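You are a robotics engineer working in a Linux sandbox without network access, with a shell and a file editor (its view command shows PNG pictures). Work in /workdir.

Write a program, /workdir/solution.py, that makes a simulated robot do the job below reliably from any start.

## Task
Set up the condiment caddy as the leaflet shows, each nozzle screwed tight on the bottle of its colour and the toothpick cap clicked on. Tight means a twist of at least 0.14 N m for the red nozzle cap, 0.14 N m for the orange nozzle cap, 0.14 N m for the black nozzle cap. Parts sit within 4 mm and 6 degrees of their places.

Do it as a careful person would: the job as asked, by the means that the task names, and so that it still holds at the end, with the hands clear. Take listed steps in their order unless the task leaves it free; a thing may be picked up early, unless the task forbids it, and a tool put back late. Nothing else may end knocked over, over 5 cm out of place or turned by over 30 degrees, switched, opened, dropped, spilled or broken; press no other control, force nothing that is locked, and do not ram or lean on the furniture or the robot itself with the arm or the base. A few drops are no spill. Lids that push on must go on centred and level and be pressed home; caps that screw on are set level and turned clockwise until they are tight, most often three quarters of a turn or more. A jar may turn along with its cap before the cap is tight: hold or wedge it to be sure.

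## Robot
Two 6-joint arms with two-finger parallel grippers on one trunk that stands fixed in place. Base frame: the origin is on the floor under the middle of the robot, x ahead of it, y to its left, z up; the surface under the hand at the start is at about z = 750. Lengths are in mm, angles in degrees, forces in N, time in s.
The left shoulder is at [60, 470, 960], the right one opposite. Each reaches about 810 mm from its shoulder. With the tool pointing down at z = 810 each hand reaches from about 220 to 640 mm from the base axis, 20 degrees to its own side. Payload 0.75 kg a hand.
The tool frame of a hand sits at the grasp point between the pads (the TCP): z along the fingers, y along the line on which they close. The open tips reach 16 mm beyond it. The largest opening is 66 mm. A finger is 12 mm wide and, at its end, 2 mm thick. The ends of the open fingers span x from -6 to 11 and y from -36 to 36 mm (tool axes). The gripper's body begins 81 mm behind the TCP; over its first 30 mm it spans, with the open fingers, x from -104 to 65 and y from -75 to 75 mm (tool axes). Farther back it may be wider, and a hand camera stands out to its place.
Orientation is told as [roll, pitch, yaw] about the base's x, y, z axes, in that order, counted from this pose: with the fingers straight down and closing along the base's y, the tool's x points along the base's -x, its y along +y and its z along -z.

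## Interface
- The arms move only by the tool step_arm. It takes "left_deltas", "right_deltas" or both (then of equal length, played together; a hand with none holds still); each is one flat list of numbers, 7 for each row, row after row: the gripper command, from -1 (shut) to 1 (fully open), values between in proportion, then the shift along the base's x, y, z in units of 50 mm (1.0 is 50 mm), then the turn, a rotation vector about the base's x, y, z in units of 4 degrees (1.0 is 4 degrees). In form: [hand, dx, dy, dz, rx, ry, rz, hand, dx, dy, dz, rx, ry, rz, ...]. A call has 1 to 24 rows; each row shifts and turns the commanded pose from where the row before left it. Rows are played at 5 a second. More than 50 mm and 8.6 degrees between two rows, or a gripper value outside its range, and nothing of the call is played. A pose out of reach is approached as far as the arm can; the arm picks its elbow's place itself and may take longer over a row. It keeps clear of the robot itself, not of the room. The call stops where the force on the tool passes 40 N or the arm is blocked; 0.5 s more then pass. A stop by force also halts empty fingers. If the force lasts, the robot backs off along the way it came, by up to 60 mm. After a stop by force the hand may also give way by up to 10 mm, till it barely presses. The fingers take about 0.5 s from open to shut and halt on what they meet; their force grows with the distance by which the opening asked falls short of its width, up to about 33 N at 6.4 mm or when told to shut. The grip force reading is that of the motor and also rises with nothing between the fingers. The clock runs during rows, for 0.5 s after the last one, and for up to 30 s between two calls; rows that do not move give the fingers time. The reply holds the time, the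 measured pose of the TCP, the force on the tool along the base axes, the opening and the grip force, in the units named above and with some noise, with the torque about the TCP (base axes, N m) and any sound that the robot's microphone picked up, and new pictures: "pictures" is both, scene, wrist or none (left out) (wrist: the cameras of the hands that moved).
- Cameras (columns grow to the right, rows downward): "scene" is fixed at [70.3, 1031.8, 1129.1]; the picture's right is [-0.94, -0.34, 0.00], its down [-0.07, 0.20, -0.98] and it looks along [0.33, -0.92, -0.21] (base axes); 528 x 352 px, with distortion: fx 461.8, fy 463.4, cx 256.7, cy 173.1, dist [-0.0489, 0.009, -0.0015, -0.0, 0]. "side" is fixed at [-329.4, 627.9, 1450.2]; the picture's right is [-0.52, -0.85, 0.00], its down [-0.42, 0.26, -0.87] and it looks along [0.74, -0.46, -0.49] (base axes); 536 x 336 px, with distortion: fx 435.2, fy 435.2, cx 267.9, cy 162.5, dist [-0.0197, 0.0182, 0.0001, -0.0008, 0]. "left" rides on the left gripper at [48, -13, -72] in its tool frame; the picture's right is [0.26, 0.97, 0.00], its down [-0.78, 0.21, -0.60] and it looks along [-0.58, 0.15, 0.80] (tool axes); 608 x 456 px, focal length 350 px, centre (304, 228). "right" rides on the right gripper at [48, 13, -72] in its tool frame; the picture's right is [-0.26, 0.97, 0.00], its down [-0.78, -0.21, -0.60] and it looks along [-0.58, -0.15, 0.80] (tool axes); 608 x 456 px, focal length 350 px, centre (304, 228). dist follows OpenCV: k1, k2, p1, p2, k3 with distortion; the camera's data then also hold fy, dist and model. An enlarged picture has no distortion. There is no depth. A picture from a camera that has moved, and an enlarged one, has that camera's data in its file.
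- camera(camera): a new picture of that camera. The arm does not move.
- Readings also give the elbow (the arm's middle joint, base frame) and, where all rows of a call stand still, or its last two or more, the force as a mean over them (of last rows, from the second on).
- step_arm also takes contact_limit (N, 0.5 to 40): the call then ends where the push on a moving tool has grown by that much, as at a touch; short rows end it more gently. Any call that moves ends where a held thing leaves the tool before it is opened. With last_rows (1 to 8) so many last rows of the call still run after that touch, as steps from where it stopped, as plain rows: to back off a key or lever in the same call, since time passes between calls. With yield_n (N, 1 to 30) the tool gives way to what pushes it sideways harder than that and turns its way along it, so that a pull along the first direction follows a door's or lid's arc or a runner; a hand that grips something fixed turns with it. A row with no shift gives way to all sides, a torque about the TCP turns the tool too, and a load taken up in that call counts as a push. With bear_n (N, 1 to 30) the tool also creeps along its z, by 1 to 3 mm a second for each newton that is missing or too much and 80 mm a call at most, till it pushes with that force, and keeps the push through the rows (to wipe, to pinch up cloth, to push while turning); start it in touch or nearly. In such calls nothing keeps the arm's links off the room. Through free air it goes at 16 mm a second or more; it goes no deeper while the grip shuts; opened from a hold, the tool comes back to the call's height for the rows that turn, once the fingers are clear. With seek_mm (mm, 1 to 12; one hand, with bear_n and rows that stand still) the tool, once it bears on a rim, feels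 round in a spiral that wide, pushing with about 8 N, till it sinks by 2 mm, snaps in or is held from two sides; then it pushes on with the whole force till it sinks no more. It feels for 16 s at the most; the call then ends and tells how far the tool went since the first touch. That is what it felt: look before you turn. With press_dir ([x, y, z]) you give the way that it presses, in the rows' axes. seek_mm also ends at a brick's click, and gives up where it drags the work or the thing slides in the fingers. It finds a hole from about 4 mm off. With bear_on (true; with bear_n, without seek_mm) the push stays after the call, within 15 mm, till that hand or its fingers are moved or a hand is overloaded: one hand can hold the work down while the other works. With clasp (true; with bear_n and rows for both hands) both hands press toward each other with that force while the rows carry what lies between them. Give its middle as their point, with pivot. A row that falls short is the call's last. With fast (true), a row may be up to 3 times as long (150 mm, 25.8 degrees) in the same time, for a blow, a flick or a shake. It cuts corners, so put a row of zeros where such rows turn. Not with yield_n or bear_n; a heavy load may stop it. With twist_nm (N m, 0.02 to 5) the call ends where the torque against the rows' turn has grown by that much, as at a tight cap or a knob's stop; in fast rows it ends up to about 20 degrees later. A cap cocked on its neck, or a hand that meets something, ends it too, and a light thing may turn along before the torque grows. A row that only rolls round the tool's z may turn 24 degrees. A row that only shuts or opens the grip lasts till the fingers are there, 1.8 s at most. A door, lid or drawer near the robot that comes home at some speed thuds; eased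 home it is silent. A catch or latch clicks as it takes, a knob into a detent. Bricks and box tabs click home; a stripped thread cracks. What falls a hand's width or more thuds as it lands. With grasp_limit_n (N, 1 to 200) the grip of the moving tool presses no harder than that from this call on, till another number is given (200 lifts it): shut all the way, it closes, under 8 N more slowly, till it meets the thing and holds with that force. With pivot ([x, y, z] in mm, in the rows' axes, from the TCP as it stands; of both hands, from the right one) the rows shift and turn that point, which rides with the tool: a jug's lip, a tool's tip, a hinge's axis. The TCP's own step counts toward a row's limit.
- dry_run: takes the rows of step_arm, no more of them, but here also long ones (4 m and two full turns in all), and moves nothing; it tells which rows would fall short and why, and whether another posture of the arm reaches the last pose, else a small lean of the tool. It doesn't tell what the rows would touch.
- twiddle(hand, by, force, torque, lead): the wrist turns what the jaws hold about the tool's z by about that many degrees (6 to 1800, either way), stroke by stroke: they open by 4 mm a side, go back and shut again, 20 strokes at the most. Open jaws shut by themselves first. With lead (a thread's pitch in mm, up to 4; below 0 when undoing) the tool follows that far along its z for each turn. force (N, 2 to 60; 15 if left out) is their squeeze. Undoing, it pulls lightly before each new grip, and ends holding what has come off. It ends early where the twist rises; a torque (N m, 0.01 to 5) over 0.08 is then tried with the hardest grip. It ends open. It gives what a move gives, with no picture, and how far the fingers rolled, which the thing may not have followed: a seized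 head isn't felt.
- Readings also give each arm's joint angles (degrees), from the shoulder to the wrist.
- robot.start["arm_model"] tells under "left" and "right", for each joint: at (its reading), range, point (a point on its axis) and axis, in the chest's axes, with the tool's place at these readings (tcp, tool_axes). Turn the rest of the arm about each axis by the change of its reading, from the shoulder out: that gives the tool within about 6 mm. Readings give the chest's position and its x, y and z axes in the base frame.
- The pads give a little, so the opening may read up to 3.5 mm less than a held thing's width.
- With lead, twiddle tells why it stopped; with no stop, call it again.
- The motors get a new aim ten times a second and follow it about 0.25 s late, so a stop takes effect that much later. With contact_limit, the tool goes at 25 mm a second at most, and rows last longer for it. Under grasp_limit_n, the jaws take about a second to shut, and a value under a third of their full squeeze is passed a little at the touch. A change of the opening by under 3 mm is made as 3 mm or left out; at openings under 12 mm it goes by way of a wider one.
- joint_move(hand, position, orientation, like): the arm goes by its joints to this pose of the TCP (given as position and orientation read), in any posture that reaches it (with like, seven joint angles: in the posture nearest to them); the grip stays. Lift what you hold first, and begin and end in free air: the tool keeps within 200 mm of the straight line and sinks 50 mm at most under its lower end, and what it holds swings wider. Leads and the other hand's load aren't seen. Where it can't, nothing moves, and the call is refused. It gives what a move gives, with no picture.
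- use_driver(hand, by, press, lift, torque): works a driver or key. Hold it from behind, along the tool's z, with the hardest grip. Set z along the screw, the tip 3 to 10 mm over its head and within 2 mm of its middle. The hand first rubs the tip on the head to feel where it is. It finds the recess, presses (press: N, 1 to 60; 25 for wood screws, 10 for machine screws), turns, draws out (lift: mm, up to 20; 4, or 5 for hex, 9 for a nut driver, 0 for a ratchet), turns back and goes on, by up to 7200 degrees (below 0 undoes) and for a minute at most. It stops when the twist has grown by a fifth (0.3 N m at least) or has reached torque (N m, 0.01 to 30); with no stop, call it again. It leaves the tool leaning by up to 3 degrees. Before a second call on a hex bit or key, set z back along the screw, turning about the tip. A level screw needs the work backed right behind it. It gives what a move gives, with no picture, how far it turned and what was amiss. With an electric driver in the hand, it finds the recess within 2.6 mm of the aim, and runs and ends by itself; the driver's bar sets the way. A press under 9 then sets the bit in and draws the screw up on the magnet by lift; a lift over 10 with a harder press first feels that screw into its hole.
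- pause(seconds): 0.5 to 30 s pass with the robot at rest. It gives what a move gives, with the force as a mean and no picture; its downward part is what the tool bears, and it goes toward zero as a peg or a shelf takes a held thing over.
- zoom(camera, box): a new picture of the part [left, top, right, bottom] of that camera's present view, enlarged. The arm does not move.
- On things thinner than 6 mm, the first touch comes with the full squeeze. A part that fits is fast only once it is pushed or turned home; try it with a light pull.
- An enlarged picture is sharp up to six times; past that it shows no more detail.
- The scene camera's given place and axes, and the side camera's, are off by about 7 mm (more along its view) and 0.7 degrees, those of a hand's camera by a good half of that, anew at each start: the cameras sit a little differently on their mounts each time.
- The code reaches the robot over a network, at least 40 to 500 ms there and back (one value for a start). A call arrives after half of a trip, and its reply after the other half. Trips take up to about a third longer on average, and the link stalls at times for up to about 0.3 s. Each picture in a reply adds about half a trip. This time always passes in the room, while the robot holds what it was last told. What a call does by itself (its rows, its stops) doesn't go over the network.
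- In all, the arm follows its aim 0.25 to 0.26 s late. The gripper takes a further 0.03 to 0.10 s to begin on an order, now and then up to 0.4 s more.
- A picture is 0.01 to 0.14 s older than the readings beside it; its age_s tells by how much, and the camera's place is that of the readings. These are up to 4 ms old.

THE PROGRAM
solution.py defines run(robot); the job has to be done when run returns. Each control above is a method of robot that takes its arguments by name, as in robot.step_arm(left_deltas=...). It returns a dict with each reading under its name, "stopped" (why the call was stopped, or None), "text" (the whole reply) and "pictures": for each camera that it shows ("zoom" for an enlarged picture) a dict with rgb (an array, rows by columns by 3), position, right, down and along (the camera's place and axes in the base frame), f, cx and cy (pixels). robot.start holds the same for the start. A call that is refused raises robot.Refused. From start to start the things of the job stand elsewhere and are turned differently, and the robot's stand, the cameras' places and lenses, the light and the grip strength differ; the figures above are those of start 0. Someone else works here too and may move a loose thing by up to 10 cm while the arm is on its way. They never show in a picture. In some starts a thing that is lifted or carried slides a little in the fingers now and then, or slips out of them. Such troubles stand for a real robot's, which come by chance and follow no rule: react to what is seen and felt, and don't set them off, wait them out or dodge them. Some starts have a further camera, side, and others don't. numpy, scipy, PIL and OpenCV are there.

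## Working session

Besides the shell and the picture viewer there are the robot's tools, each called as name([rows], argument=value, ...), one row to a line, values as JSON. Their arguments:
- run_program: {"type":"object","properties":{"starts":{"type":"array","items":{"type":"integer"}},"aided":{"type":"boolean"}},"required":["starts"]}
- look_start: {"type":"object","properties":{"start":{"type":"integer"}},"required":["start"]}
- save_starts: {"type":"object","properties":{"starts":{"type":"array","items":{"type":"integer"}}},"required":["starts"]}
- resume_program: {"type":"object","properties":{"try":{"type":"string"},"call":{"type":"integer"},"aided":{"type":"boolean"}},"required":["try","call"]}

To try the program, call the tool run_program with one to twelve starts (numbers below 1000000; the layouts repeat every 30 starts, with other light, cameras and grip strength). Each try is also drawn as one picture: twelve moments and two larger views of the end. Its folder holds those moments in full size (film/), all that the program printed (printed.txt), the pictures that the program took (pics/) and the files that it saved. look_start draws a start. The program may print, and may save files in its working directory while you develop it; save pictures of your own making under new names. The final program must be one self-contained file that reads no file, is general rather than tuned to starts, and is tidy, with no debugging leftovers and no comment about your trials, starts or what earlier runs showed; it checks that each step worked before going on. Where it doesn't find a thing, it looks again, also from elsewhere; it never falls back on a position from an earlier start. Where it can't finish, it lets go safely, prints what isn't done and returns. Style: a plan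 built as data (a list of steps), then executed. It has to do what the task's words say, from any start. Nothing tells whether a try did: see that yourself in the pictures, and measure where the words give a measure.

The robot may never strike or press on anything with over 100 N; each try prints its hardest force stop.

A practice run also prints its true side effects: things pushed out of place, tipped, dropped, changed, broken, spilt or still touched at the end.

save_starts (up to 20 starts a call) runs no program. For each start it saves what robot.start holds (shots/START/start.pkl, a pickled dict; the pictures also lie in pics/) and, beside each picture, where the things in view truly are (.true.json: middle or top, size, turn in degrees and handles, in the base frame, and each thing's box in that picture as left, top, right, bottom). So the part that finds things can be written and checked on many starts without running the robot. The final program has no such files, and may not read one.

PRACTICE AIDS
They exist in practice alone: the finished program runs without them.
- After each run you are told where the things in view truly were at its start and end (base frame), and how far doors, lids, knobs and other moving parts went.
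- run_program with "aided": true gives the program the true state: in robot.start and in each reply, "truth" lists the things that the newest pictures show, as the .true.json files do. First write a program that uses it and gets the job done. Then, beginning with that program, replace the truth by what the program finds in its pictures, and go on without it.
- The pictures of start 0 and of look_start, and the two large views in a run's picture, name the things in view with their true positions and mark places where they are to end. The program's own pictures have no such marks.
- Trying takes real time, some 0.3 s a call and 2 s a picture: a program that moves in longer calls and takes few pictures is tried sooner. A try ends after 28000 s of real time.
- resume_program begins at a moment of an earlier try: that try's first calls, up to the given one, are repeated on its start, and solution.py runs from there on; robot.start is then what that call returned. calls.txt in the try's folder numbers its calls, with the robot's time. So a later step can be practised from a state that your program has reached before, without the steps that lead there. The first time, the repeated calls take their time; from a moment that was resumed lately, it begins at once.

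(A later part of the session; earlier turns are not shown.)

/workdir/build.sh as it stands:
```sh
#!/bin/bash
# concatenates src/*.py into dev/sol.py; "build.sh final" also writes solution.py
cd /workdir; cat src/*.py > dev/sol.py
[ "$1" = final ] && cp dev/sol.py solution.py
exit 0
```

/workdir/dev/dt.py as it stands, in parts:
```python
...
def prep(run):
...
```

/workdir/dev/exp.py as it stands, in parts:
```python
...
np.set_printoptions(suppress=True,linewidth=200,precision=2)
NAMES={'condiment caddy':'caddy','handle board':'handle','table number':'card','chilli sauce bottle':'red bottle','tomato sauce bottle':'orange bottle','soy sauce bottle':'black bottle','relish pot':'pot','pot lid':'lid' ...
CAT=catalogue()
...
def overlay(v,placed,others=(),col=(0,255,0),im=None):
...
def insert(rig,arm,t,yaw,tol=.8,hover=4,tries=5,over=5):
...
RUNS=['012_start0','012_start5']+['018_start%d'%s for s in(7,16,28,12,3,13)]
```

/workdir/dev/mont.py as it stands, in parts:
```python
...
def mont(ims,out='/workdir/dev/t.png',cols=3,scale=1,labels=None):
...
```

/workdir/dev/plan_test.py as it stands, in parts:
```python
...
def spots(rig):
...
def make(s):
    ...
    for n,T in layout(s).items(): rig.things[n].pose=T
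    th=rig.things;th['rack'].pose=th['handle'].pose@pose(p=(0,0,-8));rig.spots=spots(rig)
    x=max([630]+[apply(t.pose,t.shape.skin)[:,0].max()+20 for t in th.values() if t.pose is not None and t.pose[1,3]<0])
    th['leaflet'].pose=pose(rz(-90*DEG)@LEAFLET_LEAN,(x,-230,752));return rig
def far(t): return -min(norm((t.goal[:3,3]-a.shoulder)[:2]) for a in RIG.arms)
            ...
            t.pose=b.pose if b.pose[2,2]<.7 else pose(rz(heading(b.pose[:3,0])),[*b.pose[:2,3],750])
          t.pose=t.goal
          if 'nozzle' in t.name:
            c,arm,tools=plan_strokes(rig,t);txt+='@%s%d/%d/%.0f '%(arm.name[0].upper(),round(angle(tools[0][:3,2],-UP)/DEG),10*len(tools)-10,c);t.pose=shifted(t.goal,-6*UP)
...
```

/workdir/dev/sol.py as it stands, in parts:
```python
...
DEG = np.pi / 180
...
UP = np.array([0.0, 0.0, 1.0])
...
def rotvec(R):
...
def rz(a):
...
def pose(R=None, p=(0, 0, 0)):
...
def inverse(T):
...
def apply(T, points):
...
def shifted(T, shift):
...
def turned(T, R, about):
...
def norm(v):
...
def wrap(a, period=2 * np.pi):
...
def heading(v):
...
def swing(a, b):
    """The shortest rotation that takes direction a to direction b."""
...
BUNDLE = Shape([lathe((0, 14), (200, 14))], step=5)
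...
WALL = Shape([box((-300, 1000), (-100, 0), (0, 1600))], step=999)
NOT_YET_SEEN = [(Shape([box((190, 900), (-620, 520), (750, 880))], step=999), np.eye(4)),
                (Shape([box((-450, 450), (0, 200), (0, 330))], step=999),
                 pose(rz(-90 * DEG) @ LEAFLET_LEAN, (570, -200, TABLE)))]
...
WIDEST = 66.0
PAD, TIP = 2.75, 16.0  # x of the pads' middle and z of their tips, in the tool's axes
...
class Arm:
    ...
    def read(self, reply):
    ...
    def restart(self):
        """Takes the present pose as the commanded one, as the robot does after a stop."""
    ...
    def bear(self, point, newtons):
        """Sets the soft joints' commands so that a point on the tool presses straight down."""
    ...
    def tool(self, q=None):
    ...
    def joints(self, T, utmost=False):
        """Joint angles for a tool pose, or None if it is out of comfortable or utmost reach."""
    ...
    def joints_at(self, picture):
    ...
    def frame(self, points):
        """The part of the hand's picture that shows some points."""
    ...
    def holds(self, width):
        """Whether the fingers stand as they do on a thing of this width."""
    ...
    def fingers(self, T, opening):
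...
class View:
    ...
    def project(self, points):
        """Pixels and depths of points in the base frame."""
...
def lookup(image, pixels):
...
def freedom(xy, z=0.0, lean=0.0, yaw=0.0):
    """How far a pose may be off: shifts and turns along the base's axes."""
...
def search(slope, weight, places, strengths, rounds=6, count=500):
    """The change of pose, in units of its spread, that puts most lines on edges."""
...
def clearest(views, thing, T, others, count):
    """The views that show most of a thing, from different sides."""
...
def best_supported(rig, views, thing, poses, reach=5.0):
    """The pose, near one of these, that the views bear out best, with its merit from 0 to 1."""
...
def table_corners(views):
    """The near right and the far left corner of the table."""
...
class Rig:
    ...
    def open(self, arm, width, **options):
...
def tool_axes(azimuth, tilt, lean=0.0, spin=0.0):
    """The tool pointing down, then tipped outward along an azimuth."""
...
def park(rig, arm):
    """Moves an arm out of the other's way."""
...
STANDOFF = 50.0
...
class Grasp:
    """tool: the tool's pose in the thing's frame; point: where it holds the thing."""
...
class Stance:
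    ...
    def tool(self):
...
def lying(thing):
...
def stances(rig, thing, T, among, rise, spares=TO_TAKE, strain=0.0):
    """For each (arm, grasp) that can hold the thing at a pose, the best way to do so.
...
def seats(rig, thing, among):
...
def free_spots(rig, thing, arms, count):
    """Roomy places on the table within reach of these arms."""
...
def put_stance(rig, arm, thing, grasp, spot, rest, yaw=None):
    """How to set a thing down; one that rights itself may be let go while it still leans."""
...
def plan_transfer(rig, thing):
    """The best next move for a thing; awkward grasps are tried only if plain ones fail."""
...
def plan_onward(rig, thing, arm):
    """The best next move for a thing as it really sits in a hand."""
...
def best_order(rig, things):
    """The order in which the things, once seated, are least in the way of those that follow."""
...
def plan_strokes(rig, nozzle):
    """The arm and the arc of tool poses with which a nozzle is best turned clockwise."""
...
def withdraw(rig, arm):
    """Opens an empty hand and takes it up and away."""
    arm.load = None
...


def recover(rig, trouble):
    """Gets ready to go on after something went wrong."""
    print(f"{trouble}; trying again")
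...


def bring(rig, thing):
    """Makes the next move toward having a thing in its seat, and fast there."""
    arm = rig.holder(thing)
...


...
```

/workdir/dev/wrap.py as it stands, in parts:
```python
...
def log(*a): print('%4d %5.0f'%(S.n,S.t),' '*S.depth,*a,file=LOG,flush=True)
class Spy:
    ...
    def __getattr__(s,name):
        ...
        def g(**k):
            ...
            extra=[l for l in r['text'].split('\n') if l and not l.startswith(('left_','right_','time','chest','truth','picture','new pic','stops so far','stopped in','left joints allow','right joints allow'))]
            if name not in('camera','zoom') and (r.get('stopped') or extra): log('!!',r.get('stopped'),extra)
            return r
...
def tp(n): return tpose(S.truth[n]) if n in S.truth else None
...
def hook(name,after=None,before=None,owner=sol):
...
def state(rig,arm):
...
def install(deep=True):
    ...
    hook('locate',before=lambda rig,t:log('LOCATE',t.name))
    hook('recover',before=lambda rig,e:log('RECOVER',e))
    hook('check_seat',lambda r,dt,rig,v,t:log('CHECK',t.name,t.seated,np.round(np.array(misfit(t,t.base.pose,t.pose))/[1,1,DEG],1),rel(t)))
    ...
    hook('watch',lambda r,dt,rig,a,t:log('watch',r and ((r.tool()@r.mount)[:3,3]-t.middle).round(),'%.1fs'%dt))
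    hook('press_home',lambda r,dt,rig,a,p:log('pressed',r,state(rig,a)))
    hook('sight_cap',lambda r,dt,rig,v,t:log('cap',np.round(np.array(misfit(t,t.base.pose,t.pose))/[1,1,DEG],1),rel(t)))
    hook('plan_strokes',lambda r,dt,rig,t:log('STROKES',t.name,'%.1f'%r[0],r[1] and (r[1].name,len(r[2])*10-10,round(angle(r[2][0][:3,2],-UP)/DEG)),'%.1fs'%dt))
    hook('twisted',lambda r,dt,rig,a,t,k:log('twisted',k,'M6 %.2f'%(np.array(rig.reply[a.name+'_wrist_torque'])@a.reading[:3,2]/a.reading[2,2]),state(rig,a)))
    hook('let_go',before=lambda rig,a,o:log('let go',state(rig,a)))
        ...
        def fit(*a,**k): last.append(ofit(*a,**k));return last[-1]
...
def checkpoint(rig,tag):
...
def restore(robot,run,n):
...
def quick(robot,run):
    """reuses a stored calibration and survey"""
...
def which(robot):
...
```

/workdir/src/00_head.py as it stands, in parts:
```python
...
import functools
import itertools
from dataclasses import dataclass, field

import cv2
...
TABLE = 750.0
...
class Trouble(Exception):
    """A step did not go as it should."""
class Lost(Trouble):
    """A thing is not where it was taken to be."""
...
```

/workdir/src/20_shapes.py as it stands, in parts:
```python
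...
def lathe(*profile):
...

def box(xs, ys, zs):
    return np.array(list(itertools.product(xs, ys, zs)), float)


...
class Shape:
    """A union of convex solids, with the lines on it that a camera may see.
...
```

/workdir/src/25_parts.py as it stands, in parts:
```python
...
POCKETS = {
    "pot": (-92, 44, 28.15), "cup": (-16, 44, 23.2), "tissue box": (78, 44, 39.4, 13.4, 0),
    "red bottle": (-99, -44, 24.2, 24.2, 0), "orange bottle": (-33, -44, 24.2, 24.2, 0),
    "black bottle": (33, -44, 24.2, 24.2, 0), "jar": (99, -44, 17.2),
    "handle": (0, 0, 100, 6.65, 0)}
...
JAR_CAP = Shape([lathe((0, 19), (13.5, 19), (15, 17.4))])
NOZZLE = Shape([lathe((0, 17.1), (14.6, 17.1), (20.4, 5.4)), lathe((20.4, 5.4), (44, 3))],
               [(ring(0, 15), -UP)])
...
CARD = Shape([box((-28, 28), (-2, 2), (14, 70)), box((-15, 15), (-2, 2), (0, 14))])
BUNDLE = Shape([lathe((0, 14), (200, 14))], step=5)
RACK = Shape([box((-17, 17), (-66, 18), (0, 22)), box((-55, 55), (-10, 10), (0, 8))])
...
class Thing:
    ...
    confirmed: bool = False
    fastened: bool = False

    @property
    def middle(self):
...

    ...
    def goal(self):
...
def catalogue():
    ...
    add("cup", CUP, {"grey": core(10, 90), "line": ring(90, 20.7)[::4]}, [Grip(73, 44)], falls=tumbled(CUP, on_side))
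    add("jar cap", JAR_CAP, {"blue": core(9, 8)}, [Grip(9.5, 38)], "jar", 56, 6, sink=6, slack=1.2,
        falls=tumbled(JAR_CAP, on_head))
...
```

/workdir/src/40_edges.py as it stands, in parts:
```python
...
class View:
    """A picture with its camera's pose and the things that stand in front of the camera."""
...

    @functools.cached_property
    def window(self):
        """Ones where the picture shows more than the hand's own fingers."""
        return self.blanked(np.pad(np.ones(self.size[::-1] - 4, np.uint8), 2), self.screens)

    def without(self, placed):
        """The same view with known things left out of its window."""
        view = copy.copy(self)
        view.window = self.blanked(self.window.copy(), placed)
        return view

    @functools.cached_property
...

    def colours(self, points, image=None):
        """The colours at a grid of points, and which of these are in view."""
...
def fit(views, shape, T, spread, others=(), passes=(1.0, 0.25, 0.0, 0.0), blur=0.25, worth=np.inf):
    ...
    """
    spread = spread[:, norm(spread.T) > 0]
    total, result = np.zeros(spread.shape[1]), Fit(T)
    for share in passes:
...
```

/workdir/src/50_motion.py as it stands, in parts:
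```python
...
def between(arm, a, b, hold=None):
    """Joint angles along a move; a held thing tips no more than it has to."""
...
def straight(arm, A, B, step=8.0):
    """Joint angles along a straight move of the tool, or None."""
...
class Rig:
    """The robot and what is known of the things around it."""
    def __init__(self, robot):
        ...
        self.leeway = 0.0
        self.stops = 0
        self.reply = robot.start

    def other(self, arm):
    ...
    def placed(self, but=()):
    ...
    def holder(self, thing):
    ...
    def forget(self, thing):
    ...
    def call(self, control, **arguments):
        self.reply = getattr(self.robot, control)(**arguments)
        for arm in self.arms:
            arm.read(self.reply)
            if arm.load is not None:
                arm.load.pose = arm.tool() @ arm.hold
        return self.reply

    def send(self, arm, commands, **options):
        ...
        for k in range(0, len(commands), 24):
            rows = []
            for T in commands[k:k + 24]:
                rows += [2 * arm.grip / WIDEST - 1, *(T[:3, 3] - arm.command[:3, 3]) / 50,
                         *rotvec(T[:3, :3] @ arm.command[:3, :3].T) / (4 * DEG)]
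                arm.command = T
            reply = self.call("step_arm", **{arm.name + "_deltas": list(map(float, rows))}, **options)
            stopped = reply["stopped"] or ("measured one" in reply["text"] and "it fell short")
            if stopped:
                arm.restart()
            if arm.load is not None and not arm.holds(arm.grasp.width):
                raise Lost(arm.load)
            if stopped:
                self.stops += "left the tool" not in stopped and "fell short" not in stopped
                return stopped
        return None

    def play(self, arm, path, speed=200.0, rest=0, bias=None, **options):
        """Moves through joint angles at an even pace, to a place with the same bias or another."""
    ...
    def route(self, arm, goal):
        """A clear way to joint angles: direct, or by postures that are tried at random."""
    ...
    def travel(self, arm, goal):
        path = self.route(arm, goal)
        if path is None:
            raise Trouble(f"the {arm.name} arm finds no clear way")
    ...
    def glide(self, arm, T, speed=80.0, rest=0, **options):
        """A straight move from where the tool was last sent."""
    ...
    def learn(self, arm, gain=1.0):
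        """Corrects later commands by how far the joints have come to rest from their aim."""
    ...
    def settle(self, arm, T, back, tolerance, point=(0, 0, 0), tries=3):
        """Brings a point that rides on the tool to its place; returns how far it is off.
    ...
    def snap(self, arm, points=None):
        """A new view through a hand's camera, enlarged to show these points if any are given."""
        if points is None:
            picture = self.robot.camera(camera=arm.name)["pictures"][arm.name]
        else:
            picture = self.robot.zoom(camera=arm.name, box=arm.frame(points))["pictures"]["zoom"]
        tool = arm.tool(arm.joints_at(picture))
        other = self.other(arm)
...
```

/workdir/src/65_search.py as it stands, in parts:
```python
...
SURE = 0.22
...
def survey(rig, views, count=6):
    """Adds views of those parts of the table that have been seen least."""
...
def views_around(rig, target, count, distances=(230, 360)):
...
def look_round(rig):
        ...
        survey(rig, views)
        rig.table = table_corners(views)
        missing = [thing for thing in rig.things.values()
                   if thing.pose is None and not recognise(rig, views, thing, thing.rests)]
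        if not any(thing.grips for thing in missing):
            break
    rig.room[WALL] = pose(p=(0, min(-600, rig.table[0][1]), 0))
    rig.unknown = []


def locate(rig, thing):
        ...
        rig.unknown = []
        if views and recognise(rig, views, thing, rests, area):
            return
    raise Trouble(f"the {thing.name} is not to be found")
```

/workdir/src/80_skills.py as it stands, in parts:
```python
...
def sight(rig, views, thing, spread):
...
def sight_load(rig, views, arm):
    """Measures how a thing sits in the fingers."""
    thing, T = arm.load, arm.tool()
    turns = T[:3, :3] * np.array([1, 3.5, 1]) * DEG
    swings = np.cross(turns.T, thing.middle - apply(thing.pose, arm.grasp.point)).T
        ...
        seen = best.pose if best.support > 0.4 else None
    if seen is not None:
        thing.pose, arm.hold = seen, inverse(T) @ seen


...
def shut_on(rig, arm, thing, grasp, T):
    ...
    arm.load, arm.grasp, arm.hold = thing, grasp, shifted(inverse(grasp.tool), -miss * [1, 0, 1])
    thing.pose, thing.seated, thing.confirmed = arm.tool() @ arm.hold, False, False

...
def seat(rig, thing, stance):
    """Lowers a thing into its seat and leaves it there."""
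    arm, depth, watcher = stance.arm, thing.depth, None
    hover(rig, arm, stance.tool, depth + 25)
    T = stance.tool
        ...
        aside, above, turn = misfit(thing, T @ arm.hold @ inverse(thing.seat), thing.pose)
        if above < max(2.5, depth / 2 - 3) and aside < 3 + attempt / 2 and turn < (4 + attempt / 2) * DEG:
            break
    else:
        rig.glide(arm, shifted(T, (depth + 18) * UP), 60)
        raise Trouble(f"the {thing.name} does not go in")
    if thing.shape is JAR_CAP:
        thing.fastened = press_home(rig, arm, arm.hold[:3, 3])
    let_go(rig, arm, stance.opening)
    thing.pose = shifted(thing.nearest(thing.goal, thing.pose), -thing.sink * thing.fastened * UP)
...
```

```bash
cd /workdir && python3 - <<'E'
import re
def sub(f,a,b,n=1):
    s=open(f).read();assert a in s,(f,a);open(f,'w').write(s.replace(a,b,n))
sub('src/40_edges.py','''    def colours(self, points, image=None):''','''    @functools.cached_property
    def greens(self):
        """The same view showing only what is green, without its grooves and glints."""
        red, green, blue = cv2.split(self.image * np.float32(self.gain))
        share = np.clip((green - red - np.maximum(blue - green, 0)) / (green + 20) / 0.12 - 0.35, 0, 1)
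        view = copy.copy(self)
        view.image = cv2.merge([cv2.GaussianBlur(
            60 + 40 * cv2.morphologyEx(share, cv2.MORPH_CLOSE, np.ones((9, 9))), (0, 0), 0.7)] * 3)
        return view

    def colours(self, points, image=None):''')
sub('src/40_edges.py','''    spread = spread[:, norm(spread.T) > 0]
''','''    views = [view.greens if shape is BUNDLE else view for view in views]
    spread = spread[:, norm(spread.T) > 0]
''')
E
./build.sh; cd dev; cat > t1.py <<'E'
from exp import *
from mont import mont
import json
ims=[]
for run,fs in (('023_start0',['130_right','137_right','150_right','152_zoom','233_zoom']),('023_start12',None)):
    L=sorted(glob.glob(f'/workdir/runs/{run}/pics/*.png'))
    L=[L[k] for k in ((32,34,38,39,60) if run[-1]=='0' else (-8,-6,-4,-3,-1))]
    for f in L:
        rgb=cv2.imread(f)[:,:,::-1].copy();v=View(dict(rgb=rgb,f=350,cx=304,cy=228),np.eye(4))
        m=(v.greens.image[...,0]-60)/40
        o=rgb.copy();e=cv2.Canny((m*255).astype('u1'),100,200)>0;o[e]=(255,0,255);ims.append(cv2.resize(o,(480,360)))
mont(ims,cols=4,scale=.8)
E
python3 t1.py
```

```text
(no output)
```

View /workdir/dev/t.png

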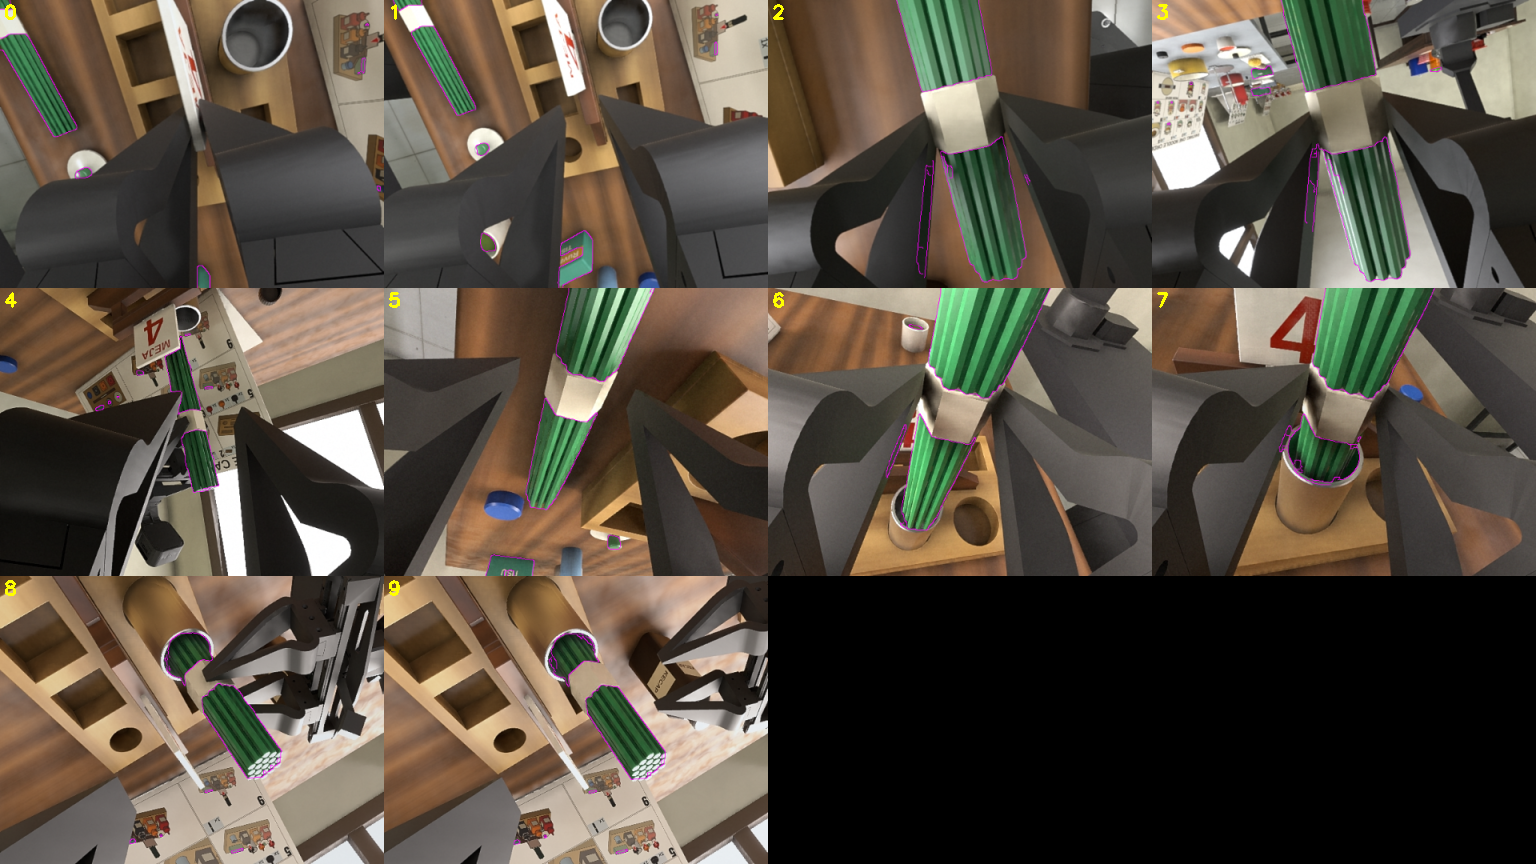

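```bash
cd /workdir/dev && ls ../runs/023_start0/ck* ../runs/023_start12/ck*; cat > t1.py <<'E'
import os;os.chdir('/tmp')
from wrap import *
import json,types
def picture(f):
    d=json.load(open(f[:-3]+'json'));d=d.get('camera',d) if isinstance(d.get('camera'),dict) else d;d['rgb']=cv2.imread(f)[:,:,::-1].copy();return d
for run,ck,arm,ks in (('023_start0',126,1,(32,33)),('023_start12',128,0,(33,34))):
    st=pickle.load(open('/workdir/shots/%s/start.pkl'%run.split('start')[1],'rb'))
    rig=restore(types.SimpleNamespace(start=st,Refused=None),run,ck);a=rig.arms[arm];t=rig.things['chopsticks']
    L=sorted(glob.glob(f'/workdir/runs/{run}/pics/*.png'))
    L=[f for f in L if int(f.split('/')[-1][:3])>ck][:2]
    for f in L:
        p=picture(f);tool=a.tool(a.joints_at(p));v=View(p,tool@a.mount,a.fingers(tool,50),a.gain)
        F=fit([v],BUNDLE,t.pose,freedom(2,1,.3*DEG,1*DEG));print(f[-14:],F.support,F.amount,apply(F.pose,BUNDLE.middle)-t.middle)
        zs=np.arange(90,206,.5);P=apply(F.pose,np.c_[0*zs,0*zs,zs])+13.3*UP
        m=lookup(v.greens.image,v.project(P)[0][None])[0,:,0]>80;print(zs[1:][m[1:]!=m[:-1]])
E
python3 t1.py
```

```text
../runs/023_start0/ck_126.pkl
../runs/023_start0/ck_26.pkl
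../runs/023_start0/ck_287.pkl
../runs/023_start0/ck_77.pkl
../runs/023_start12/ck_128.pkl
../runs/023_start12/ck_161.pkl
../runs/023_start12/ck_22.pkl
../runs/023_start12/ck_80.pkl
/134_right.png 0.21944246670645626 94.43251577979348 [-1.1  -0.82 -0.47]
[109.]
/140_right.png 0.5939037729372898 70.17347021118069 [-2.49 -0.87 -1.72]
[111.  136.5 167. ]
s/138_left.png 0.0 0.0 [0. 0. 0.]
[]
s/139_zoom.png 0.0 0.0 [0. 0. 0.]
[]
```

```bash
cd /workdir/dev && sed -i 's/    L=\[f for f in L if int.*/    L=[f for f in L if "000_" not in f];L=[L[k] for k in ks]/' t1.py && python3 t1.py
```

```text
/158_right.png 0.3311704797741252 55.84363488041687 [ 0.5  -2.23  2.87]
[112.  137.  200.5]
/161_right.png 0.46922049813558414 64.04390747626807 [-0.07 -6.02  5.38]
[115.5 139.5 201. ]
s/159_left.png 0.3214880256225587 72.20729260728828 [-1.62  1.64  0.54]
[108.5 133.5 205. ]
s/163_left.png 0.4597576708938176 78.44082880444886 [-1.99  7.    4.45]
[106. 130. 184.]
```

```bash
cd /workdir/dev && cat >> t1.py <<'E'
        g=v.greens;g.rgb=np.uint8(np.clip((g.image-60)*4,0,255)*.5+v.rgb*.5);ims.append(overlay(g,[(BUNDLE,t.pose)],im=overlay(g,[(BUNDLE,F.pose)]),col=(255,0,0)))
from mont import mont
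mont(ims,cols=2)
E
sed -i 's/^def picture/ims=[]\ndef picture/' t1.py; python3 t1.py
```

```text
/158_right.png 0.3311704797741252 55.84363488041687 [ 0.5  -2.23  2.87]
[112.  137.  200.5]
/161_right.png 0.46922049813558414 64.04390747626807 [-0.07 -6.02  5.38]
[115.5 139.5 201. ]
s/159_left.png 0.3214880256225587 72.20729260728828 [-1.62  1.64  0.54]
[108.5 133.5 205. ]
s/163_left.png 0.4597576708938176 78.44082880444886 [-1.99  7.    4.45]
[106. 130. 184.]
```

View /workdir/dev/t.png

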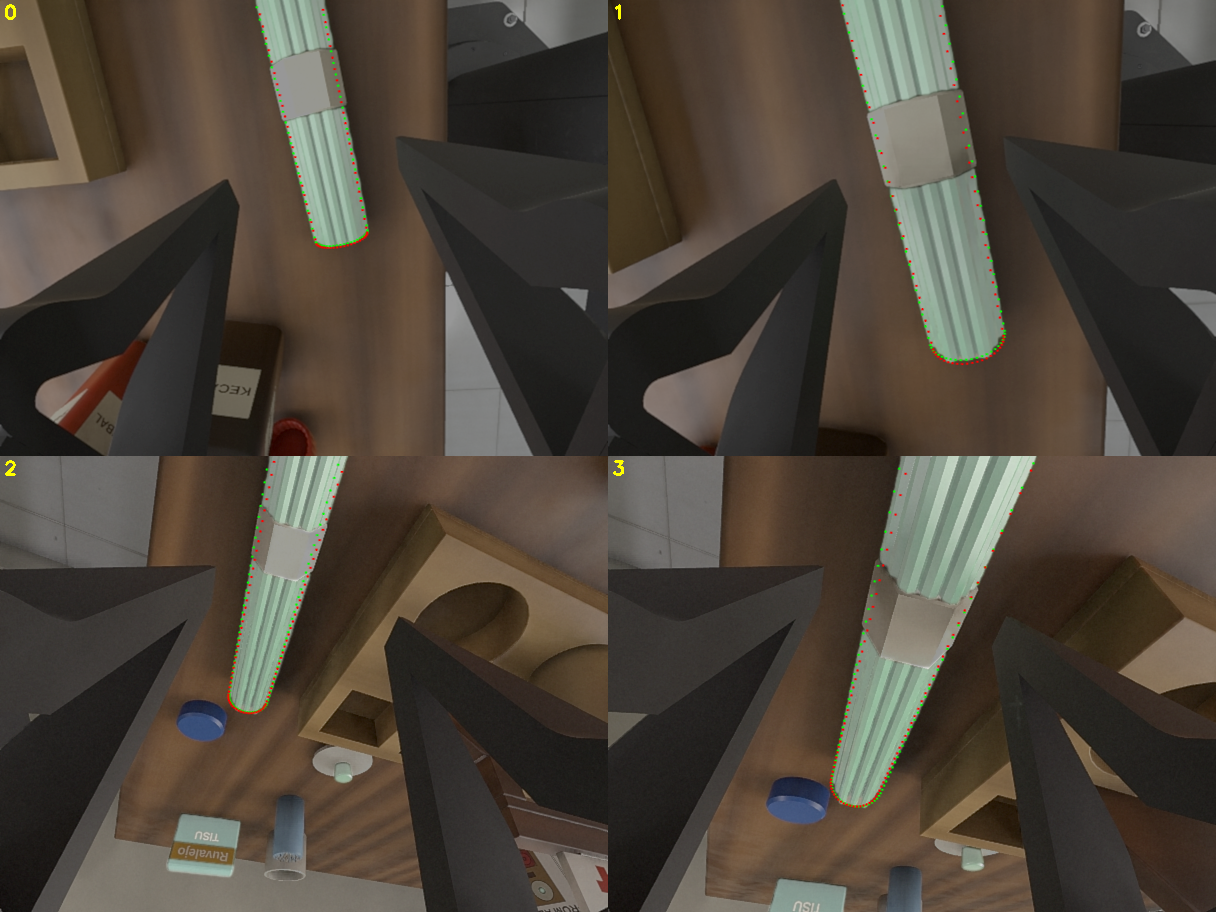

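```bash
cd /workdir && cat > dev/sub.py <<'E'
def sub(f,a,b,n=1):
    f='/workdir/src/'+f if '/' not in f else f
    s=open(f).read();assert a in s,(f,a);assert n!=1 or s.count(a)==1,('many',f,a);open(f,'w').write(s.replace(a,b))
E
cat > /tmp/e.py <<'E'
import sys;sys.path.insert(0,'/workdir/dev')
from sub import sub
sub('25_parts.py','''BUNDLE = Shape([lathe((0, 14), (200, 14))], step=5)''','''BUNDLE = Shape([hexagonal(11.9, 3, (0, 200)), hexagonal(12.4, 3, (110, 135))], step=5)''')
sub('20_shapes.py','''def box(xs''','''def hexagonal(radius, rounding, zs):
    """An upright hexagonal bar with rounded edges, two of them on the y axis."""
    return np.array([rz(k * 60 * DEG) @ (rz(a * DEG) @ [0, rounding, z] + [0, radius, 0])
                     for k, a, z in itertools.product(range(6), (-30, 0, 30), zs)])


def box(xs''')
sub('25_parts.py','''"jar", 56, 6, sink=6, slack=1.2,''','''"jar", 54.5, 7.5, sink=1, slack=1.2,''')
sub('25_parts.py','''    fastened: bool = False
''','''    fastened: bool = False
    turned: float = 0.0
''')
sub('50_motion.py','''        self.stops = 0
''','''        self.bumps = self.snaps = 0
''')
sub('50_motion.py','''        self.reply = getattr(self.robot, control)(**arguments)
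        for arm in self.arms:''','''        try:
            self.reply = getattr(self.robot, control)(**arguments)
        except self.robot.Refused as refusal:
            raise Trouble(f"a call was refused: {refusal}") from refusal
        self.snaps += bool(re.search("heard.*(snap|click)", self.reply["text"]))
        for arm in self.arms:''')
sub('00_head.py','import itertools\n','import itertools\nimport re\n')
sub('50_motion.py','''            rows = []
            for T in commands[k:k + 24]:
                rows += [2 * arm.grip / WIDEST - 1, *(T[:3, 3] - arm.command[:3, 3]) / 50,
                         *rotvec(T[:3, :3] @ arm.command[:3, :3].T) / (4 * DEG)]
                arm.command = T
            reply = self.call("step_arm", **{arm.name + "_deltas": list(map(float, rows))}, **options)
            stopped = reply["stopped"] or ("measured one" in reply["text"] and "it fell short")
            if stopped:
                arm.restart()
            if arm.load is not None and not arm.holds(arm.grasp.width):
                raise Lost(arm.load)
            if stopped:
                self.stops += "left the tool" not in stopped and "fell short" not in stopped
                return stopped
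''','''            batch, rows = commands[k:k + 24], []
            for A, B in zip([arm.command, *batch], batch):
                rows += [2 * arm.grip / WIDEST - 1, *(B[:3, 3] - A[:3, 3]) / 50,
                         *rotvec(B[:3, :3] @ A[:3, :3].T) / (4 * DEG)]
            reply = self.call("step_arm", **{arm.name + "_deltas": list(map(float, rows))}, **options)
            arm.command = batch[-1]
            stopped = reply["stopped"] or ("out of reach" in reply["text"] and "out of reach")
            if stopped:
                arm.restart()
                self.bumps += bool(re.search("force|blocked", stopped))
            if arm.load is not None and not arm.holds(arm.grasp.width):
                raise Lost(arm.load)
            if stopped:
                return stopped
''')
sub('50_motion.py','''        path = self.route(arm, goal)
        if path is None:''','''        path = None if goal is None else self.route(arm, goal)
        if path is None:''')
sub('50_motion.py','''            picture = self.robot.camera(camera=arm.name)["pictures"][arm.name]
        else:
            picture = self.robot.zoom(camera=arm.name, box=arm.frame(points))["pictures"]["zoom"]
''','''            picture = self.robot.camera(camera=arm.name)["pictures"][arm.name]
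        else:
            picture = self.robot.zoom(camera=arm.name, box=arm.frame(points))["pictures"]["zoom"]
''')
sub('80_skills.py','''    thing, T = arm.load, arm.tool()
    turns =''','''    thing, T, point = arm.load, arm.tool(), apply(arm.hold, arm.grasp.point)
    square = turned(arm.hold, swing(arm.hold[:3, :3] @ arm.grasp.tool[:3, 1], np.eye(3)[1]), point)
    thing.pose = T @ shifted(square, -point * [0, 1, 0])
    turns =''')
sub('80_skills.py','''    if seen is not None:
        thing.pose, arm.hold = seen, inverse(T) @ seen
''','''    thing.pose = thing.pose if seen is None else seen
    arm.hold = inverse(T) @ thing.pose
''')
sub('80_skills.py','''    arm, depth, watcher = stance.arm, thing.depth, None
''','''    arm, depth, watcher, snaps = stance.arm, thing.depth, None, rig.snaps
''')
sub('80_skills.py','''        if above < max(2.5, depth / 2 - 3) and aside < 3 + attempt / 2 and turn < (4 + attempt / 2) * DEG:
            break
''','''        thing.fastened = thing.shape is JAR_CAP and rig.snaps > snaps
        if thing.fastened or (above < max(2.5, depth / 2 - 3) and aside < 3 + attempt / 2
                              and turn < (4 + attempt / 2) * DEG):
            break
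''')
sub('80_skills.py','''    if thing.shape is JAR_CAP:
        thing.fastened = press_home(rig, arm, arm.hold[:3, 3])
''','''    if thing.shape is JAR_CAP and not thing.fastened:
        thing.fastened = press_home(rig, arm, arm.hold[:3, 3], (8, 12, 15, 18, 21))
''')
sub('80_skills.py','''thing.pose, thing.seated, thing.confirmed = arm.tool() @ arm.hold, False, False''','''thing.pose, thing.seated, thing.confirmed, thing.turned = arm.tool() @ arm.hold, False, False, 0''')
sub('65_search.py','''        if views and recognise(rig, views, thing, rests, area):
            return
    raise Trouble(f"the {thing.name} is not to be found")
''','''        if views and recognise(rig, views, thing, rests, area):
            if thing.grips and thing.base.pose is not None and distance(thing, thing.pose, thing.goal) < 9:
                check_seat(rig, views, thing)
            return
    raise Trouble(f"the {thing.name} is not to be found")


def take_stock(rig):
    """Looks over the table for whether the loose things still are where they were."""
    views = []
    survey(rig, views, 4)
    for thing in rig.things.values():
        if thing.grips and thing.pose is not None and not thing.seated and not rig.holder(thing):
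            if clearest(views, thing, thing.pose, rig.placed([thing]), 1) and best_supported(
                    rig, views, thing, [thing.pose])[0] < SURE / 2:
                rig.forget(thing)
''')
E
python3 /tmp/e.py
cat > src/85_fasten.py <<'E'
# ---------------------------------------------------------------- pressing home and screwing tight

PITCH, THREAD = 4.0, 540  # mm for each turn, and degrees until a nozzle is down
SQUEEZE = 19  # N: fingers that grip no harder slip on a tight nozzle before its thread suffers
TIGHT = 0.18  # N m


def press_home(rig, arm, point, forces):
    """Presses straight down, harder and harder, with a point on the tool; tells whether it clicked."""
    arm.aim, snaps = arm.q, rig.snaps
    for newtons in forces:
        arm.bear(point, newtons)
        if rig.play(arm, [arm.aim], 25, 2) or rig.snaps > snaps:
            break
    return rig.snaps > snaps


def sight_cap(rig, views, cap):
    """Looks at a cap on its neck; returns its pose as these views show it."""
    base = sight_standing(rig, views, cap.base)
    T = sight(rig, views, cap, freedom(0.8, 1.5, 1.2 * DEG))
    if T is None:
        return cap.pose
    cap.pose = cap.base.pose @ inverse(base) @ T
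    return T


def click(rig, cap):
    """Presses a cap that lies on its jar home with the fingertips."""
    top = cap.shape.high * UP
    pokes = [Grasp(pose(tool_axes(0, tilt * DEG), top) @ pose(p=(-PAD, 0, -TIP)), top, 0)
             for tilt in range(-60, 61, 10)]
    found = stances(rig, cap, cap.pose, itertools.product(rig.arms, pokes), 10, (0,))
    if not found:
        raise Trouble(f"no way is found to press the {cap.name}")
    stance = min(found.values(), key=lambda stance: stance.cost)
    park(rig, rig.other(stance.arm))
    stance.arm.grip = 0
    if close_in(rig, stance.arm, cap, stance.pose, stance.grasp.tool, sight_cap) is not None:
        clicked = press_home(rig, stance.arm, (PAD, 0, TIP), (10, 16, 22, 27, 32))
        let_go(rig, stance.arm, 20)
        check_seat(rig, [rig.snap(stance.arm)], cap)
        cap.fastened = cap.seated and (clicked or misfit(cap, cap.base.pose, cap.pose)[1] < -cap.sink / 2)


def screw(rig, nozzle):
    """Turns a nozzle clockwise, stroke by stroke, until it is down and resists."""
    _, arm, tools = plan_strokes(rig, nozzle)
    if arm is None:
        raise Trouble(f"no way is found to turn the {nozzle.name}")
    planned, opening = nozzle.goal[:3, 3] - 3 * UP, nozzle.grips[0].width + 13

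    def arc(T, steps, lead=0.0):
        path = [arm.joints(shifted(tool, T[:3, 3] - planned - k * lead * UP), True)
                for k, tool in enumerate(tools[:steps + 1])]
        if any(q is None for q in path):
            raise Trouble(f"the {arm.name} arm cannot reach")
        return path

    park(rig, rig.other(arm))
    arm.grip, most = opening, len(tools) - 1
    T = close_in(rig, arm, nozzle, np.eye(4), shifted(tools[-1], nozzle.pose[:3, 3] - planned), sight_cap)
    if T is None:
        return
    rig.learn(arm, 0.6)
    near, far, T, steps = arm.bias, arm.bias, nozzle.pose, most
    for stroke in range(THREAD // (10 * most) + 7):
        if rig.play(arm, arc(T, steps)[::-1], 100, 2, bias=near):
            raise Trouble(f"the {arm.name} hand was stopped at the {nozzle.name}")
        rig.learn(arm, 0.6 if stroke else 1)
        T = sight_cap(rig, [rig.snap(arm)], nozzle)
        rig.settle(arm, arm.tool(arc(T, 0)[0]), -8 * tools[0][:3, 2], 1.8, tries=1)
        rig.open(arm, 0, grasp_limit_n=SQUEEZE)
        if not arm.holds(nozzle.grips[0].width):
            raise Lost(nozzle)
        near, left, before = arm.bias, THREAD - nozzle.turned, arm.tool()
        steps = int(np.clip(round(left / 10 + 2.5), 3, most))
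        lead = PITCH / 360 * np.clip(left / steps, 0, 10)
        arm.bear((PAD, 0, 0), 2.5)
        resisted = rig.play(arm, arc(T, steps, lead)[1:], 100, 2,
                            bias=near + (far - near) * steps / most, twist_nm=TIGHT)
        turn = -rotvec(arm.tool()[:3, :3] @ before[:3, :3].T)[2] / DEG
        nozzle.turned, steps = nozzle.turned + turn, int(np.clip(round(turn / 10), 0, most))
        twisted(rig, arm, nozzle, resisted)
        arm.push = np.zeros(6)
        rig.open(arm, opening)
        T, nozzle.pose = (shifted(P, -lead * steps * UP) for P in (T, nozzle.pose))
        if nozzle.turned > THREAD + (-15 if resisted else 75):
            break
    let_go(rig, arm, opening)
    sight_cap(rig, [rig.snap(arm)], nozzle)
    nozzle.fastened = misfit(nozzle, nozzle.base.pose, nozzle.pose)[1] < -0.6 * nozzle.sink
    if not nozzle.fastened:
        nozzle.turned = THREAD * max(0, -misfit(nozzle, nozzle.base.pose, nozzle.pose)[1]) / nozzle.sink
        raise Trouble(f"the {nozzle.name} has not gone down")


def twisted(*a):
    pass


E
cat > src/90_job.py <<'E'
# ---------------------------------------------------------------- the job

PLAN = [  # the leaflet's steps; the things of one step may come in any order
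    ("back row", ["pot", "cup", "tissue box"]),
    ("lid on the pot", ["lid"]),
    ("front row", ["red bottle", "orange bottle", "black bottle", "jar"]),
    ("nozzles screwed on", ["red nozzle", "orange nozzle", "black nozzle"]),
    ("cap clicked on", ["jar cap"]),
    ("handle in its slot", ["handle"]),
    ("table number in the handle", ["card"]),
    ("chopsticks in the cup", ["chopsticks"])]


def withdraw(rig, arm):
    """Opens an empty hand and takes it up and away."""
    arm.load = None
    if arm.grip < arm.opening + 3:
        rig.open(arm, arm.opening + 14)
    for way in (-STANDOFF * arm.tool()[:3, 2], 60 * UP):
        T = shifted(arm.tool(arm.aim), way)
        if T[2, 3] < TABLE + 260 and straight(arm, arm.tool(arm.aim), T) and rig.glide(arm, T):
            return


def put_away(rig, arm):
    """Leaves what a hand holds on the table, standing or lying."""
    thing = arm.load
    grasp = Grasp(inverse(arm.hold), arm.grasp.point, arm.grasp.width)
    rests = [np.eye(4)] * (thing.topple is not None) + [
        rest for rest in (*thing.rests, *thing.falls) if rest[2, 2] < 0.7]
    for rest, spot in itertools.product(rests, free_spots(rig, thing, [arm], 6)):
        for yaw in np.arange(0, 360 if rest[2, 2] < 0.7 else 1, 30):
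            stance = put_stance(rig, arm, thing, grasp, spot, rest, yaw * DEG)
            if stance:
                return put(rig, thing, stance)
    raise Trouble(f"no place is found to leave the {thing.name}")


def recover(rig, trouble, bumped):
    """Gets ready to go on after something went wrong."""
    rig.unknown = []
    for arm in rig.arms:
        arm.push = np.zeros(6)
        if arm.load is None or not arm.holds(arm.grasp.width):
            withdraw(rig, arm)
    if isinstance(trouble, Lost) and not rig.holder(trouble.thing):
        rig.forget(trouble.thing)
    if bumped:
        take_stock(rig)


def done(thing):
    return thing.seated and (thing.fastened or not thing.sink)


def advance(rig, thing):
    """Makes the next move toward having a thing in its seat, and fast there."""
    arm = rig.holder(thing)
    lost = [other for other in (thing.base.base, thing.base, thing) if other and other.pose is None]
    if lost:
        locate(rig, lost[0])
    elif thing.seated:
        (screw if thing.shape is NOZZLE else click)(rig, thing)
    elif arm is None:
        take(rig, thing, plan_transfer(rig, thing)[2])
    else:
        kind, stance = plan_onward(rig, thing, arm)
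        {"seat": seat, "table": put, "hands": hand_over}[kind](rig, thing, stance)


def persist(rig, action, finished, patience=6):
    """Repeats an action until it has had its effect, recovering from troubles in between."""
    trouble, bumps, allowed = None, rig.bumps, rig.bumps + 3
    for _ in range(25):
        try:
            if trouble:
                bumped, bumps = rig.bumps > bumps, rig.bumps
                recover(rig, trouble, bumped)
            if finished() or patience == 0 or rig.bumps >= allowed:
                return
            trouble = None
            action()
        except Trouble as latest:
            print(f"Trouble: {latest}.")
            trouble, patience = latest, max(patience - 1, 0)


def free_hands(rig):
    for arm in rig.arms:
        persist(rig, lambda: put_away(rig, arm), lambda: arm.load is None, 2)


def inspect(rig, things):
    """Looks over the caddy for whether these things still are in their seats."""
    views = views_around(rig, rig.things["caddy"].middle + 70 * UP, 4, (260, 360))
    for thing in things:
        if thing.seated and thing.base.pose is not None:
            try:
                check_seat(rig, views, thing)
            except Lost as lost:
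                rig.forget(lost.thing)


def carry_out(rig, things):
    """Does one of the leaflet's steps."""
    things = [thing for thing in things if not done(thing)]
    if len(things) > 1 and all(thing.base.pose is not None and thing.pose is not None for thing in things):
        things = best_order(rig, things)
    for thing in things:
        if thing.base.seated or not thing.base.grips:
            persist(rig, lambda: advance(rig, thing), lambda: done(thing))
            free_hands(rig)


def run(robot):
    rig = Rig(robot)
    steps = [(name, [rig.things[thing] for thing in things]) for name, things in PLAN]
    parts = [thing for _, things in steps for thing in things]
    persist(rig, lambda: look_round(rig), lambda: rig.table is not None, 3)
    for _ in range(3 if rig.table is not None else 0):
        for _, things in steps:
            carry_out(rig, things)
        with contextlib.suppress(Trouble):
            inspect(rig, parts)
        if all(map(done, parts)):
            break
    for arm in rig.arms:
        with contextlib.suppress(Trouble):
            park(rig, arm)
    for name, things in steps:
        for thing in itertools.filterfalse(done, things):
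            print(f"Not done: {name} ({thing.name}).")
E
./build.sh; grep -rh "stopped\b\|!!" runs/02[0-3]*/log.txt | grep '!!' | sed 's/^ *[0-9]* *[0-9]* *//' | sed "s/'\(left\|right\) joints allow[^']*'//g" | sed 's/[0-9.]\+/N/g' | sort | uniq -c | sort -rn | head -12 | cut -c1-250
```

```text
    611 !! None ["right joints allow a turn about the tool's z of: [N, -N]"]
    454 !! None ['stops so far: N, the hardest at N N']
    358 !! None ["left joints allow a turn about the tool's z of: [N, -N]"]
     15 !! stopped in row N (left hand): the force on the tool passed its limit at N N (the readings are from after the stop); the commanded pose is now the measured one ['stops so far: N, the hardest at N N', 'stopped in row N (left hand): the force
     12 !! stopped in row N (right hand): the force on the tool passed its limit at N N (the readings are from after the stop); the commanded pose is now the measured one ["right joints allow a turn about the tool's z of: [N, -N]"]
      4 !! stopped in row N (right hand): the held thing left the tool; the commanded pose is now the measured one ["right joints allow a turn about the tool's z of: [N, -N]"]
      4 !! None ["right joints allow a turn about the tool's z of: [N, -N]", 'heard: snap']
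      2 !! stopped in row N (left hand): the held thing left the tool; the commanded pose is now the measured one ['stopped in row N (left hand): the held thing left the tool; the commanded pose is now the measured one']
      2 !! None ['heard: thud']
      1 !! stopped in row N (left hand): the force on the tool passed its limit at N N (the readings are from after the stop); the commanded pose is now the measured one ['heard: thud, thud', 'stops so far: N, the hardest at N N', 'stopped in row N (
      1 !! stopped in row N (left hand): the arm was blocked; the commanded pose is now the measured one ['stops so far: N, the hardest at N N', 'stopped in row N (left hand): the arm was blocked; the commanded pose is now the measured one']
      1 !! stopped in row N (left hand): the arm was blocked (hand on the robot's body); the commanded pose is now the measured one ['heard: thud', 'stops so far: N, the hardest at N N', "stopped in row N (left hand): the arm was blocked (hand on the
```

```bash
cd /workdir && cat > /tmp/e.py <<'E'
import sys;sys.path.insert(0,'/workdir/dev')
from sub import sub
sub('90_job.py','''    rig.unknown = []
    for arm in rig.arms:
        arm.push''','''    rig.unknown = NOT_YET_SEEN if rig.table is None else []
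    for arm in rig.arms:
        arm.push''')
sub('90_job.py','''    elif thing.seated:
        (screw''','''    elif thing.base.grips and not thing.base.seated:
        put_away(rig, arm) if arm else advance(rig, thing.base)
    elif thing.seated:
        (screw''')
sub('65_search.py','''        rig.table = table_corners(views)
''','''        rig.table = table_corners(views)
        rig.room[WALL] = pose(p=(0, min(-600, rig.table[0][1]), 0))
''')
sub('65_search.py','''    rig.room[WALL] = pose(p=(0, min(-600, rig.table[0][1]), 0))
    rig.unknown = []
''','''    rig.unknown = []
''')
sub('65_search.py','''                rig.forget(thing)
''','''                rig.forget(thing)
                locate(rig, thing)
''')
W='/workdir/dev/wrap.py'
sub(W,"hook('recover',before=lambda rig,e:log('RECOVER',e))","hook('recover',before=lambda rig,e,b:log('RECOVER',e,b))")
sub(W,"lambda r,dt,rig,a,p:log('pressed',r,state(rig,a))","lambda r,dt,rig,a,p,f:log('pressed',r,state(rig,a))")
sub(W,"lambda r,dt,rig,a,t,k:log('twisted',k,","lambda r,dt,rig,a,t,k:log('twisted %.0f'%t.turned,k and k[16:75],")
sub(W,"            if name not in('camera','zoom') and (r.get('stopped') or extra): log('!!',r.get('stopped'),extra)","            if r.get('stopped') or (extra and name not in('camera','zoom')) or 'heard' in r['text']: log('!!',(r.get('stopped') or '')[:110],[e[:110] for e in extra])")
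E
python3 /tmp/e.py; cat > dev/full.py <<'E'
from wrap import *
def whole(robot,resume=None):
    install()
    def looked(r,dt,rig):
        out=[]
        for n,t in rig.things.items():
            if t.pose is None: out.append(n+' MISSING')
            elif n in S.truth:
                e=sol.distance(t,t.pose,getattr(rig,'fix',np.eye(4))@tp(n))
                if e>4: out.append('%s off %.0f'%(n,e))
        log('LOOKED',rig.table[0],out,'%.0fs cpu'%dt);checkpoint(rig,'survey')
    def calibrated(r,dt,rig,*a):
        if 'caddy' in S.truth: rig.fix=rig.things['caddy'].pose@inverse(tp('caddy'))
        log('CALIBRATED',len(r),'%.0fs cpu'%dt,getattr(rig,'fix',np.eye(4))[:3,3].round(1),[(a.errors[:6]/DEG).round(1) for a in rig.arms])
    hook('look_round',looked);hook('calibrate',calibrated)
    hook('free_hands',lambda r,dt,rig:checkpoint(rig,''))
    hook('best_order',lambda r,dt,rig,ts:log('ORDER',[t.name for t in r],'%.0fs'%dt))
    hook('inspect',before=lambda rig,t:log('INSPECT'))
    hook('put_away',before=lambda rig,a:log('PUT AWAY'))
    hook('take_stock',before=lambda rig:log('STOCK'))
    if resume:
        rig=restore(robot,*resume);S.rig=rig;real=sol.Rig
        for k in('bumps','snaps'): setattr(rig,k,getattr(rig,k,0))
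        sol.Rig=lambda r:rig
    sol.run(Spy(robot))
E
./build.sh; cat > solution.py <<'E'
import sys;sys.path.insert(0,'/workdir/dev')
from full import *
@guarded
def run(robot):
    w=which(robot);rig=quick(robot,w);install()
    seq=['cup','chopsticks'] if w[-2:] in('t0','t7') else ['jar','jar cap','red bottle','red nozzle']
    for n in seq:
        t=rig.things[n];sol.persist(rig,lambda:sol.advance(rig,t),lambda:done(t),2);print(t.name,done(t));checkpoint(rig,t.name)
        sol.free_hands(rig)
E
cd dev; cat > t1.py <<'E'
from dt import *
for r in RUNS:
    rig,v,tr=prep(r);print(r,rig.table[0],tr['caddy'][:2,3],tr['handle'][:2,3])
E
python3 t1.py
```

```text
012_start0 [ 244. -644.] [ 497.17 -157.55] [681.08 144.5 ]
012_start5 [ 192. -544.] [406.72 -42.81] [603.02 246.67]
018_start7 [ 336. -640.] [ 582.66 -136.88] [700.7  165.69]
018_start16 [ 244. -488.] [464.28 -57.37] [683.84 307.96]
018_start28 [ 168. -644.] [ 409.34 -134.62] [493.59 197.57]
018_start12 [ 240. -548.] [498.19 -50.84] [643.64 279.09]
018_start3 [ 240. -588.] [525.71 -99.18] [672.22 199.57]
018_start13 [ 292. -600.] [551.21 -75.34] [685.27 190.63]
```

```bash
cd /workdir/dev && python3 - <<'E'
from sub import sub
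sub('/workdir/dev/plan_test.py','''th['rack'].pose=th['handle'].pose@pose(p=(0,0,-8));rig.spots=spots(rig)''','''rig.room[RACK]=th['handle'].pose@pose(p=(0,0,-8));c=th['caddy'].pose[:2,3]-(245,495);rig.table=c,c+TABLE_SIZE;rig.unknown=[];rig.room[WALL]=pose(p=(0,min(-600,c[1]),0))''')
sub('/workdir/dev/plan_test.py','''(x,-230,752));return rig''','''(x,c[1]+400,752));rig.room[LEAFLET_STAND]=th['leaflet'].pose@inverse(pose(LEAFLET_LEAN));return rig''')
sub('/workdir/dev/plan_test.py','''          t.pose=t.goal
          if 'nozzle\'''','''          t.pose=t.goal;t.seated=True
          if 'nozzle\'''')
E
cat > t1.py <<'E'
from dt import *
import plan_test
for r in RUNS:
    rig,v,tr=prep(r);t=rig.things['leaflet']
    for n,T in tr.items(): rig.things[n].pose=T
    recognise(rig,v,t,t.rests);s=int(r.split('start')[1]);print(s,t.pose[:2,3],heading(t.pose[:3,0])/DEG,t.pose[:2,3]-rig.table[0],plan_test.make(s).things['leaflet'].pose[:2,3])
E
OMP_NUM_THREADS=1 python3 t1.py
```

```text
0 [ 945.93 -304.58] -82.71847571614694 [701.93 339.42] [ 705.07 -253.  ]Traceback (most recent call last):
  File "/workdir/dev/t1.py", line 6, in <module>
    recognise(rig,v,t,t.rests);s=int(r.split('start')[1]);print(s,t.pose[:2,3],heading(t.pose[:3,0])/DEG,t.pose[:2,3]-rig.table[0],plan_test.make(s).things['leaflet'].pose[:2,3])
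                                                                  ~~~~~~^^^^^^
TypeError: 'NoneType' object is not subscriptable
```

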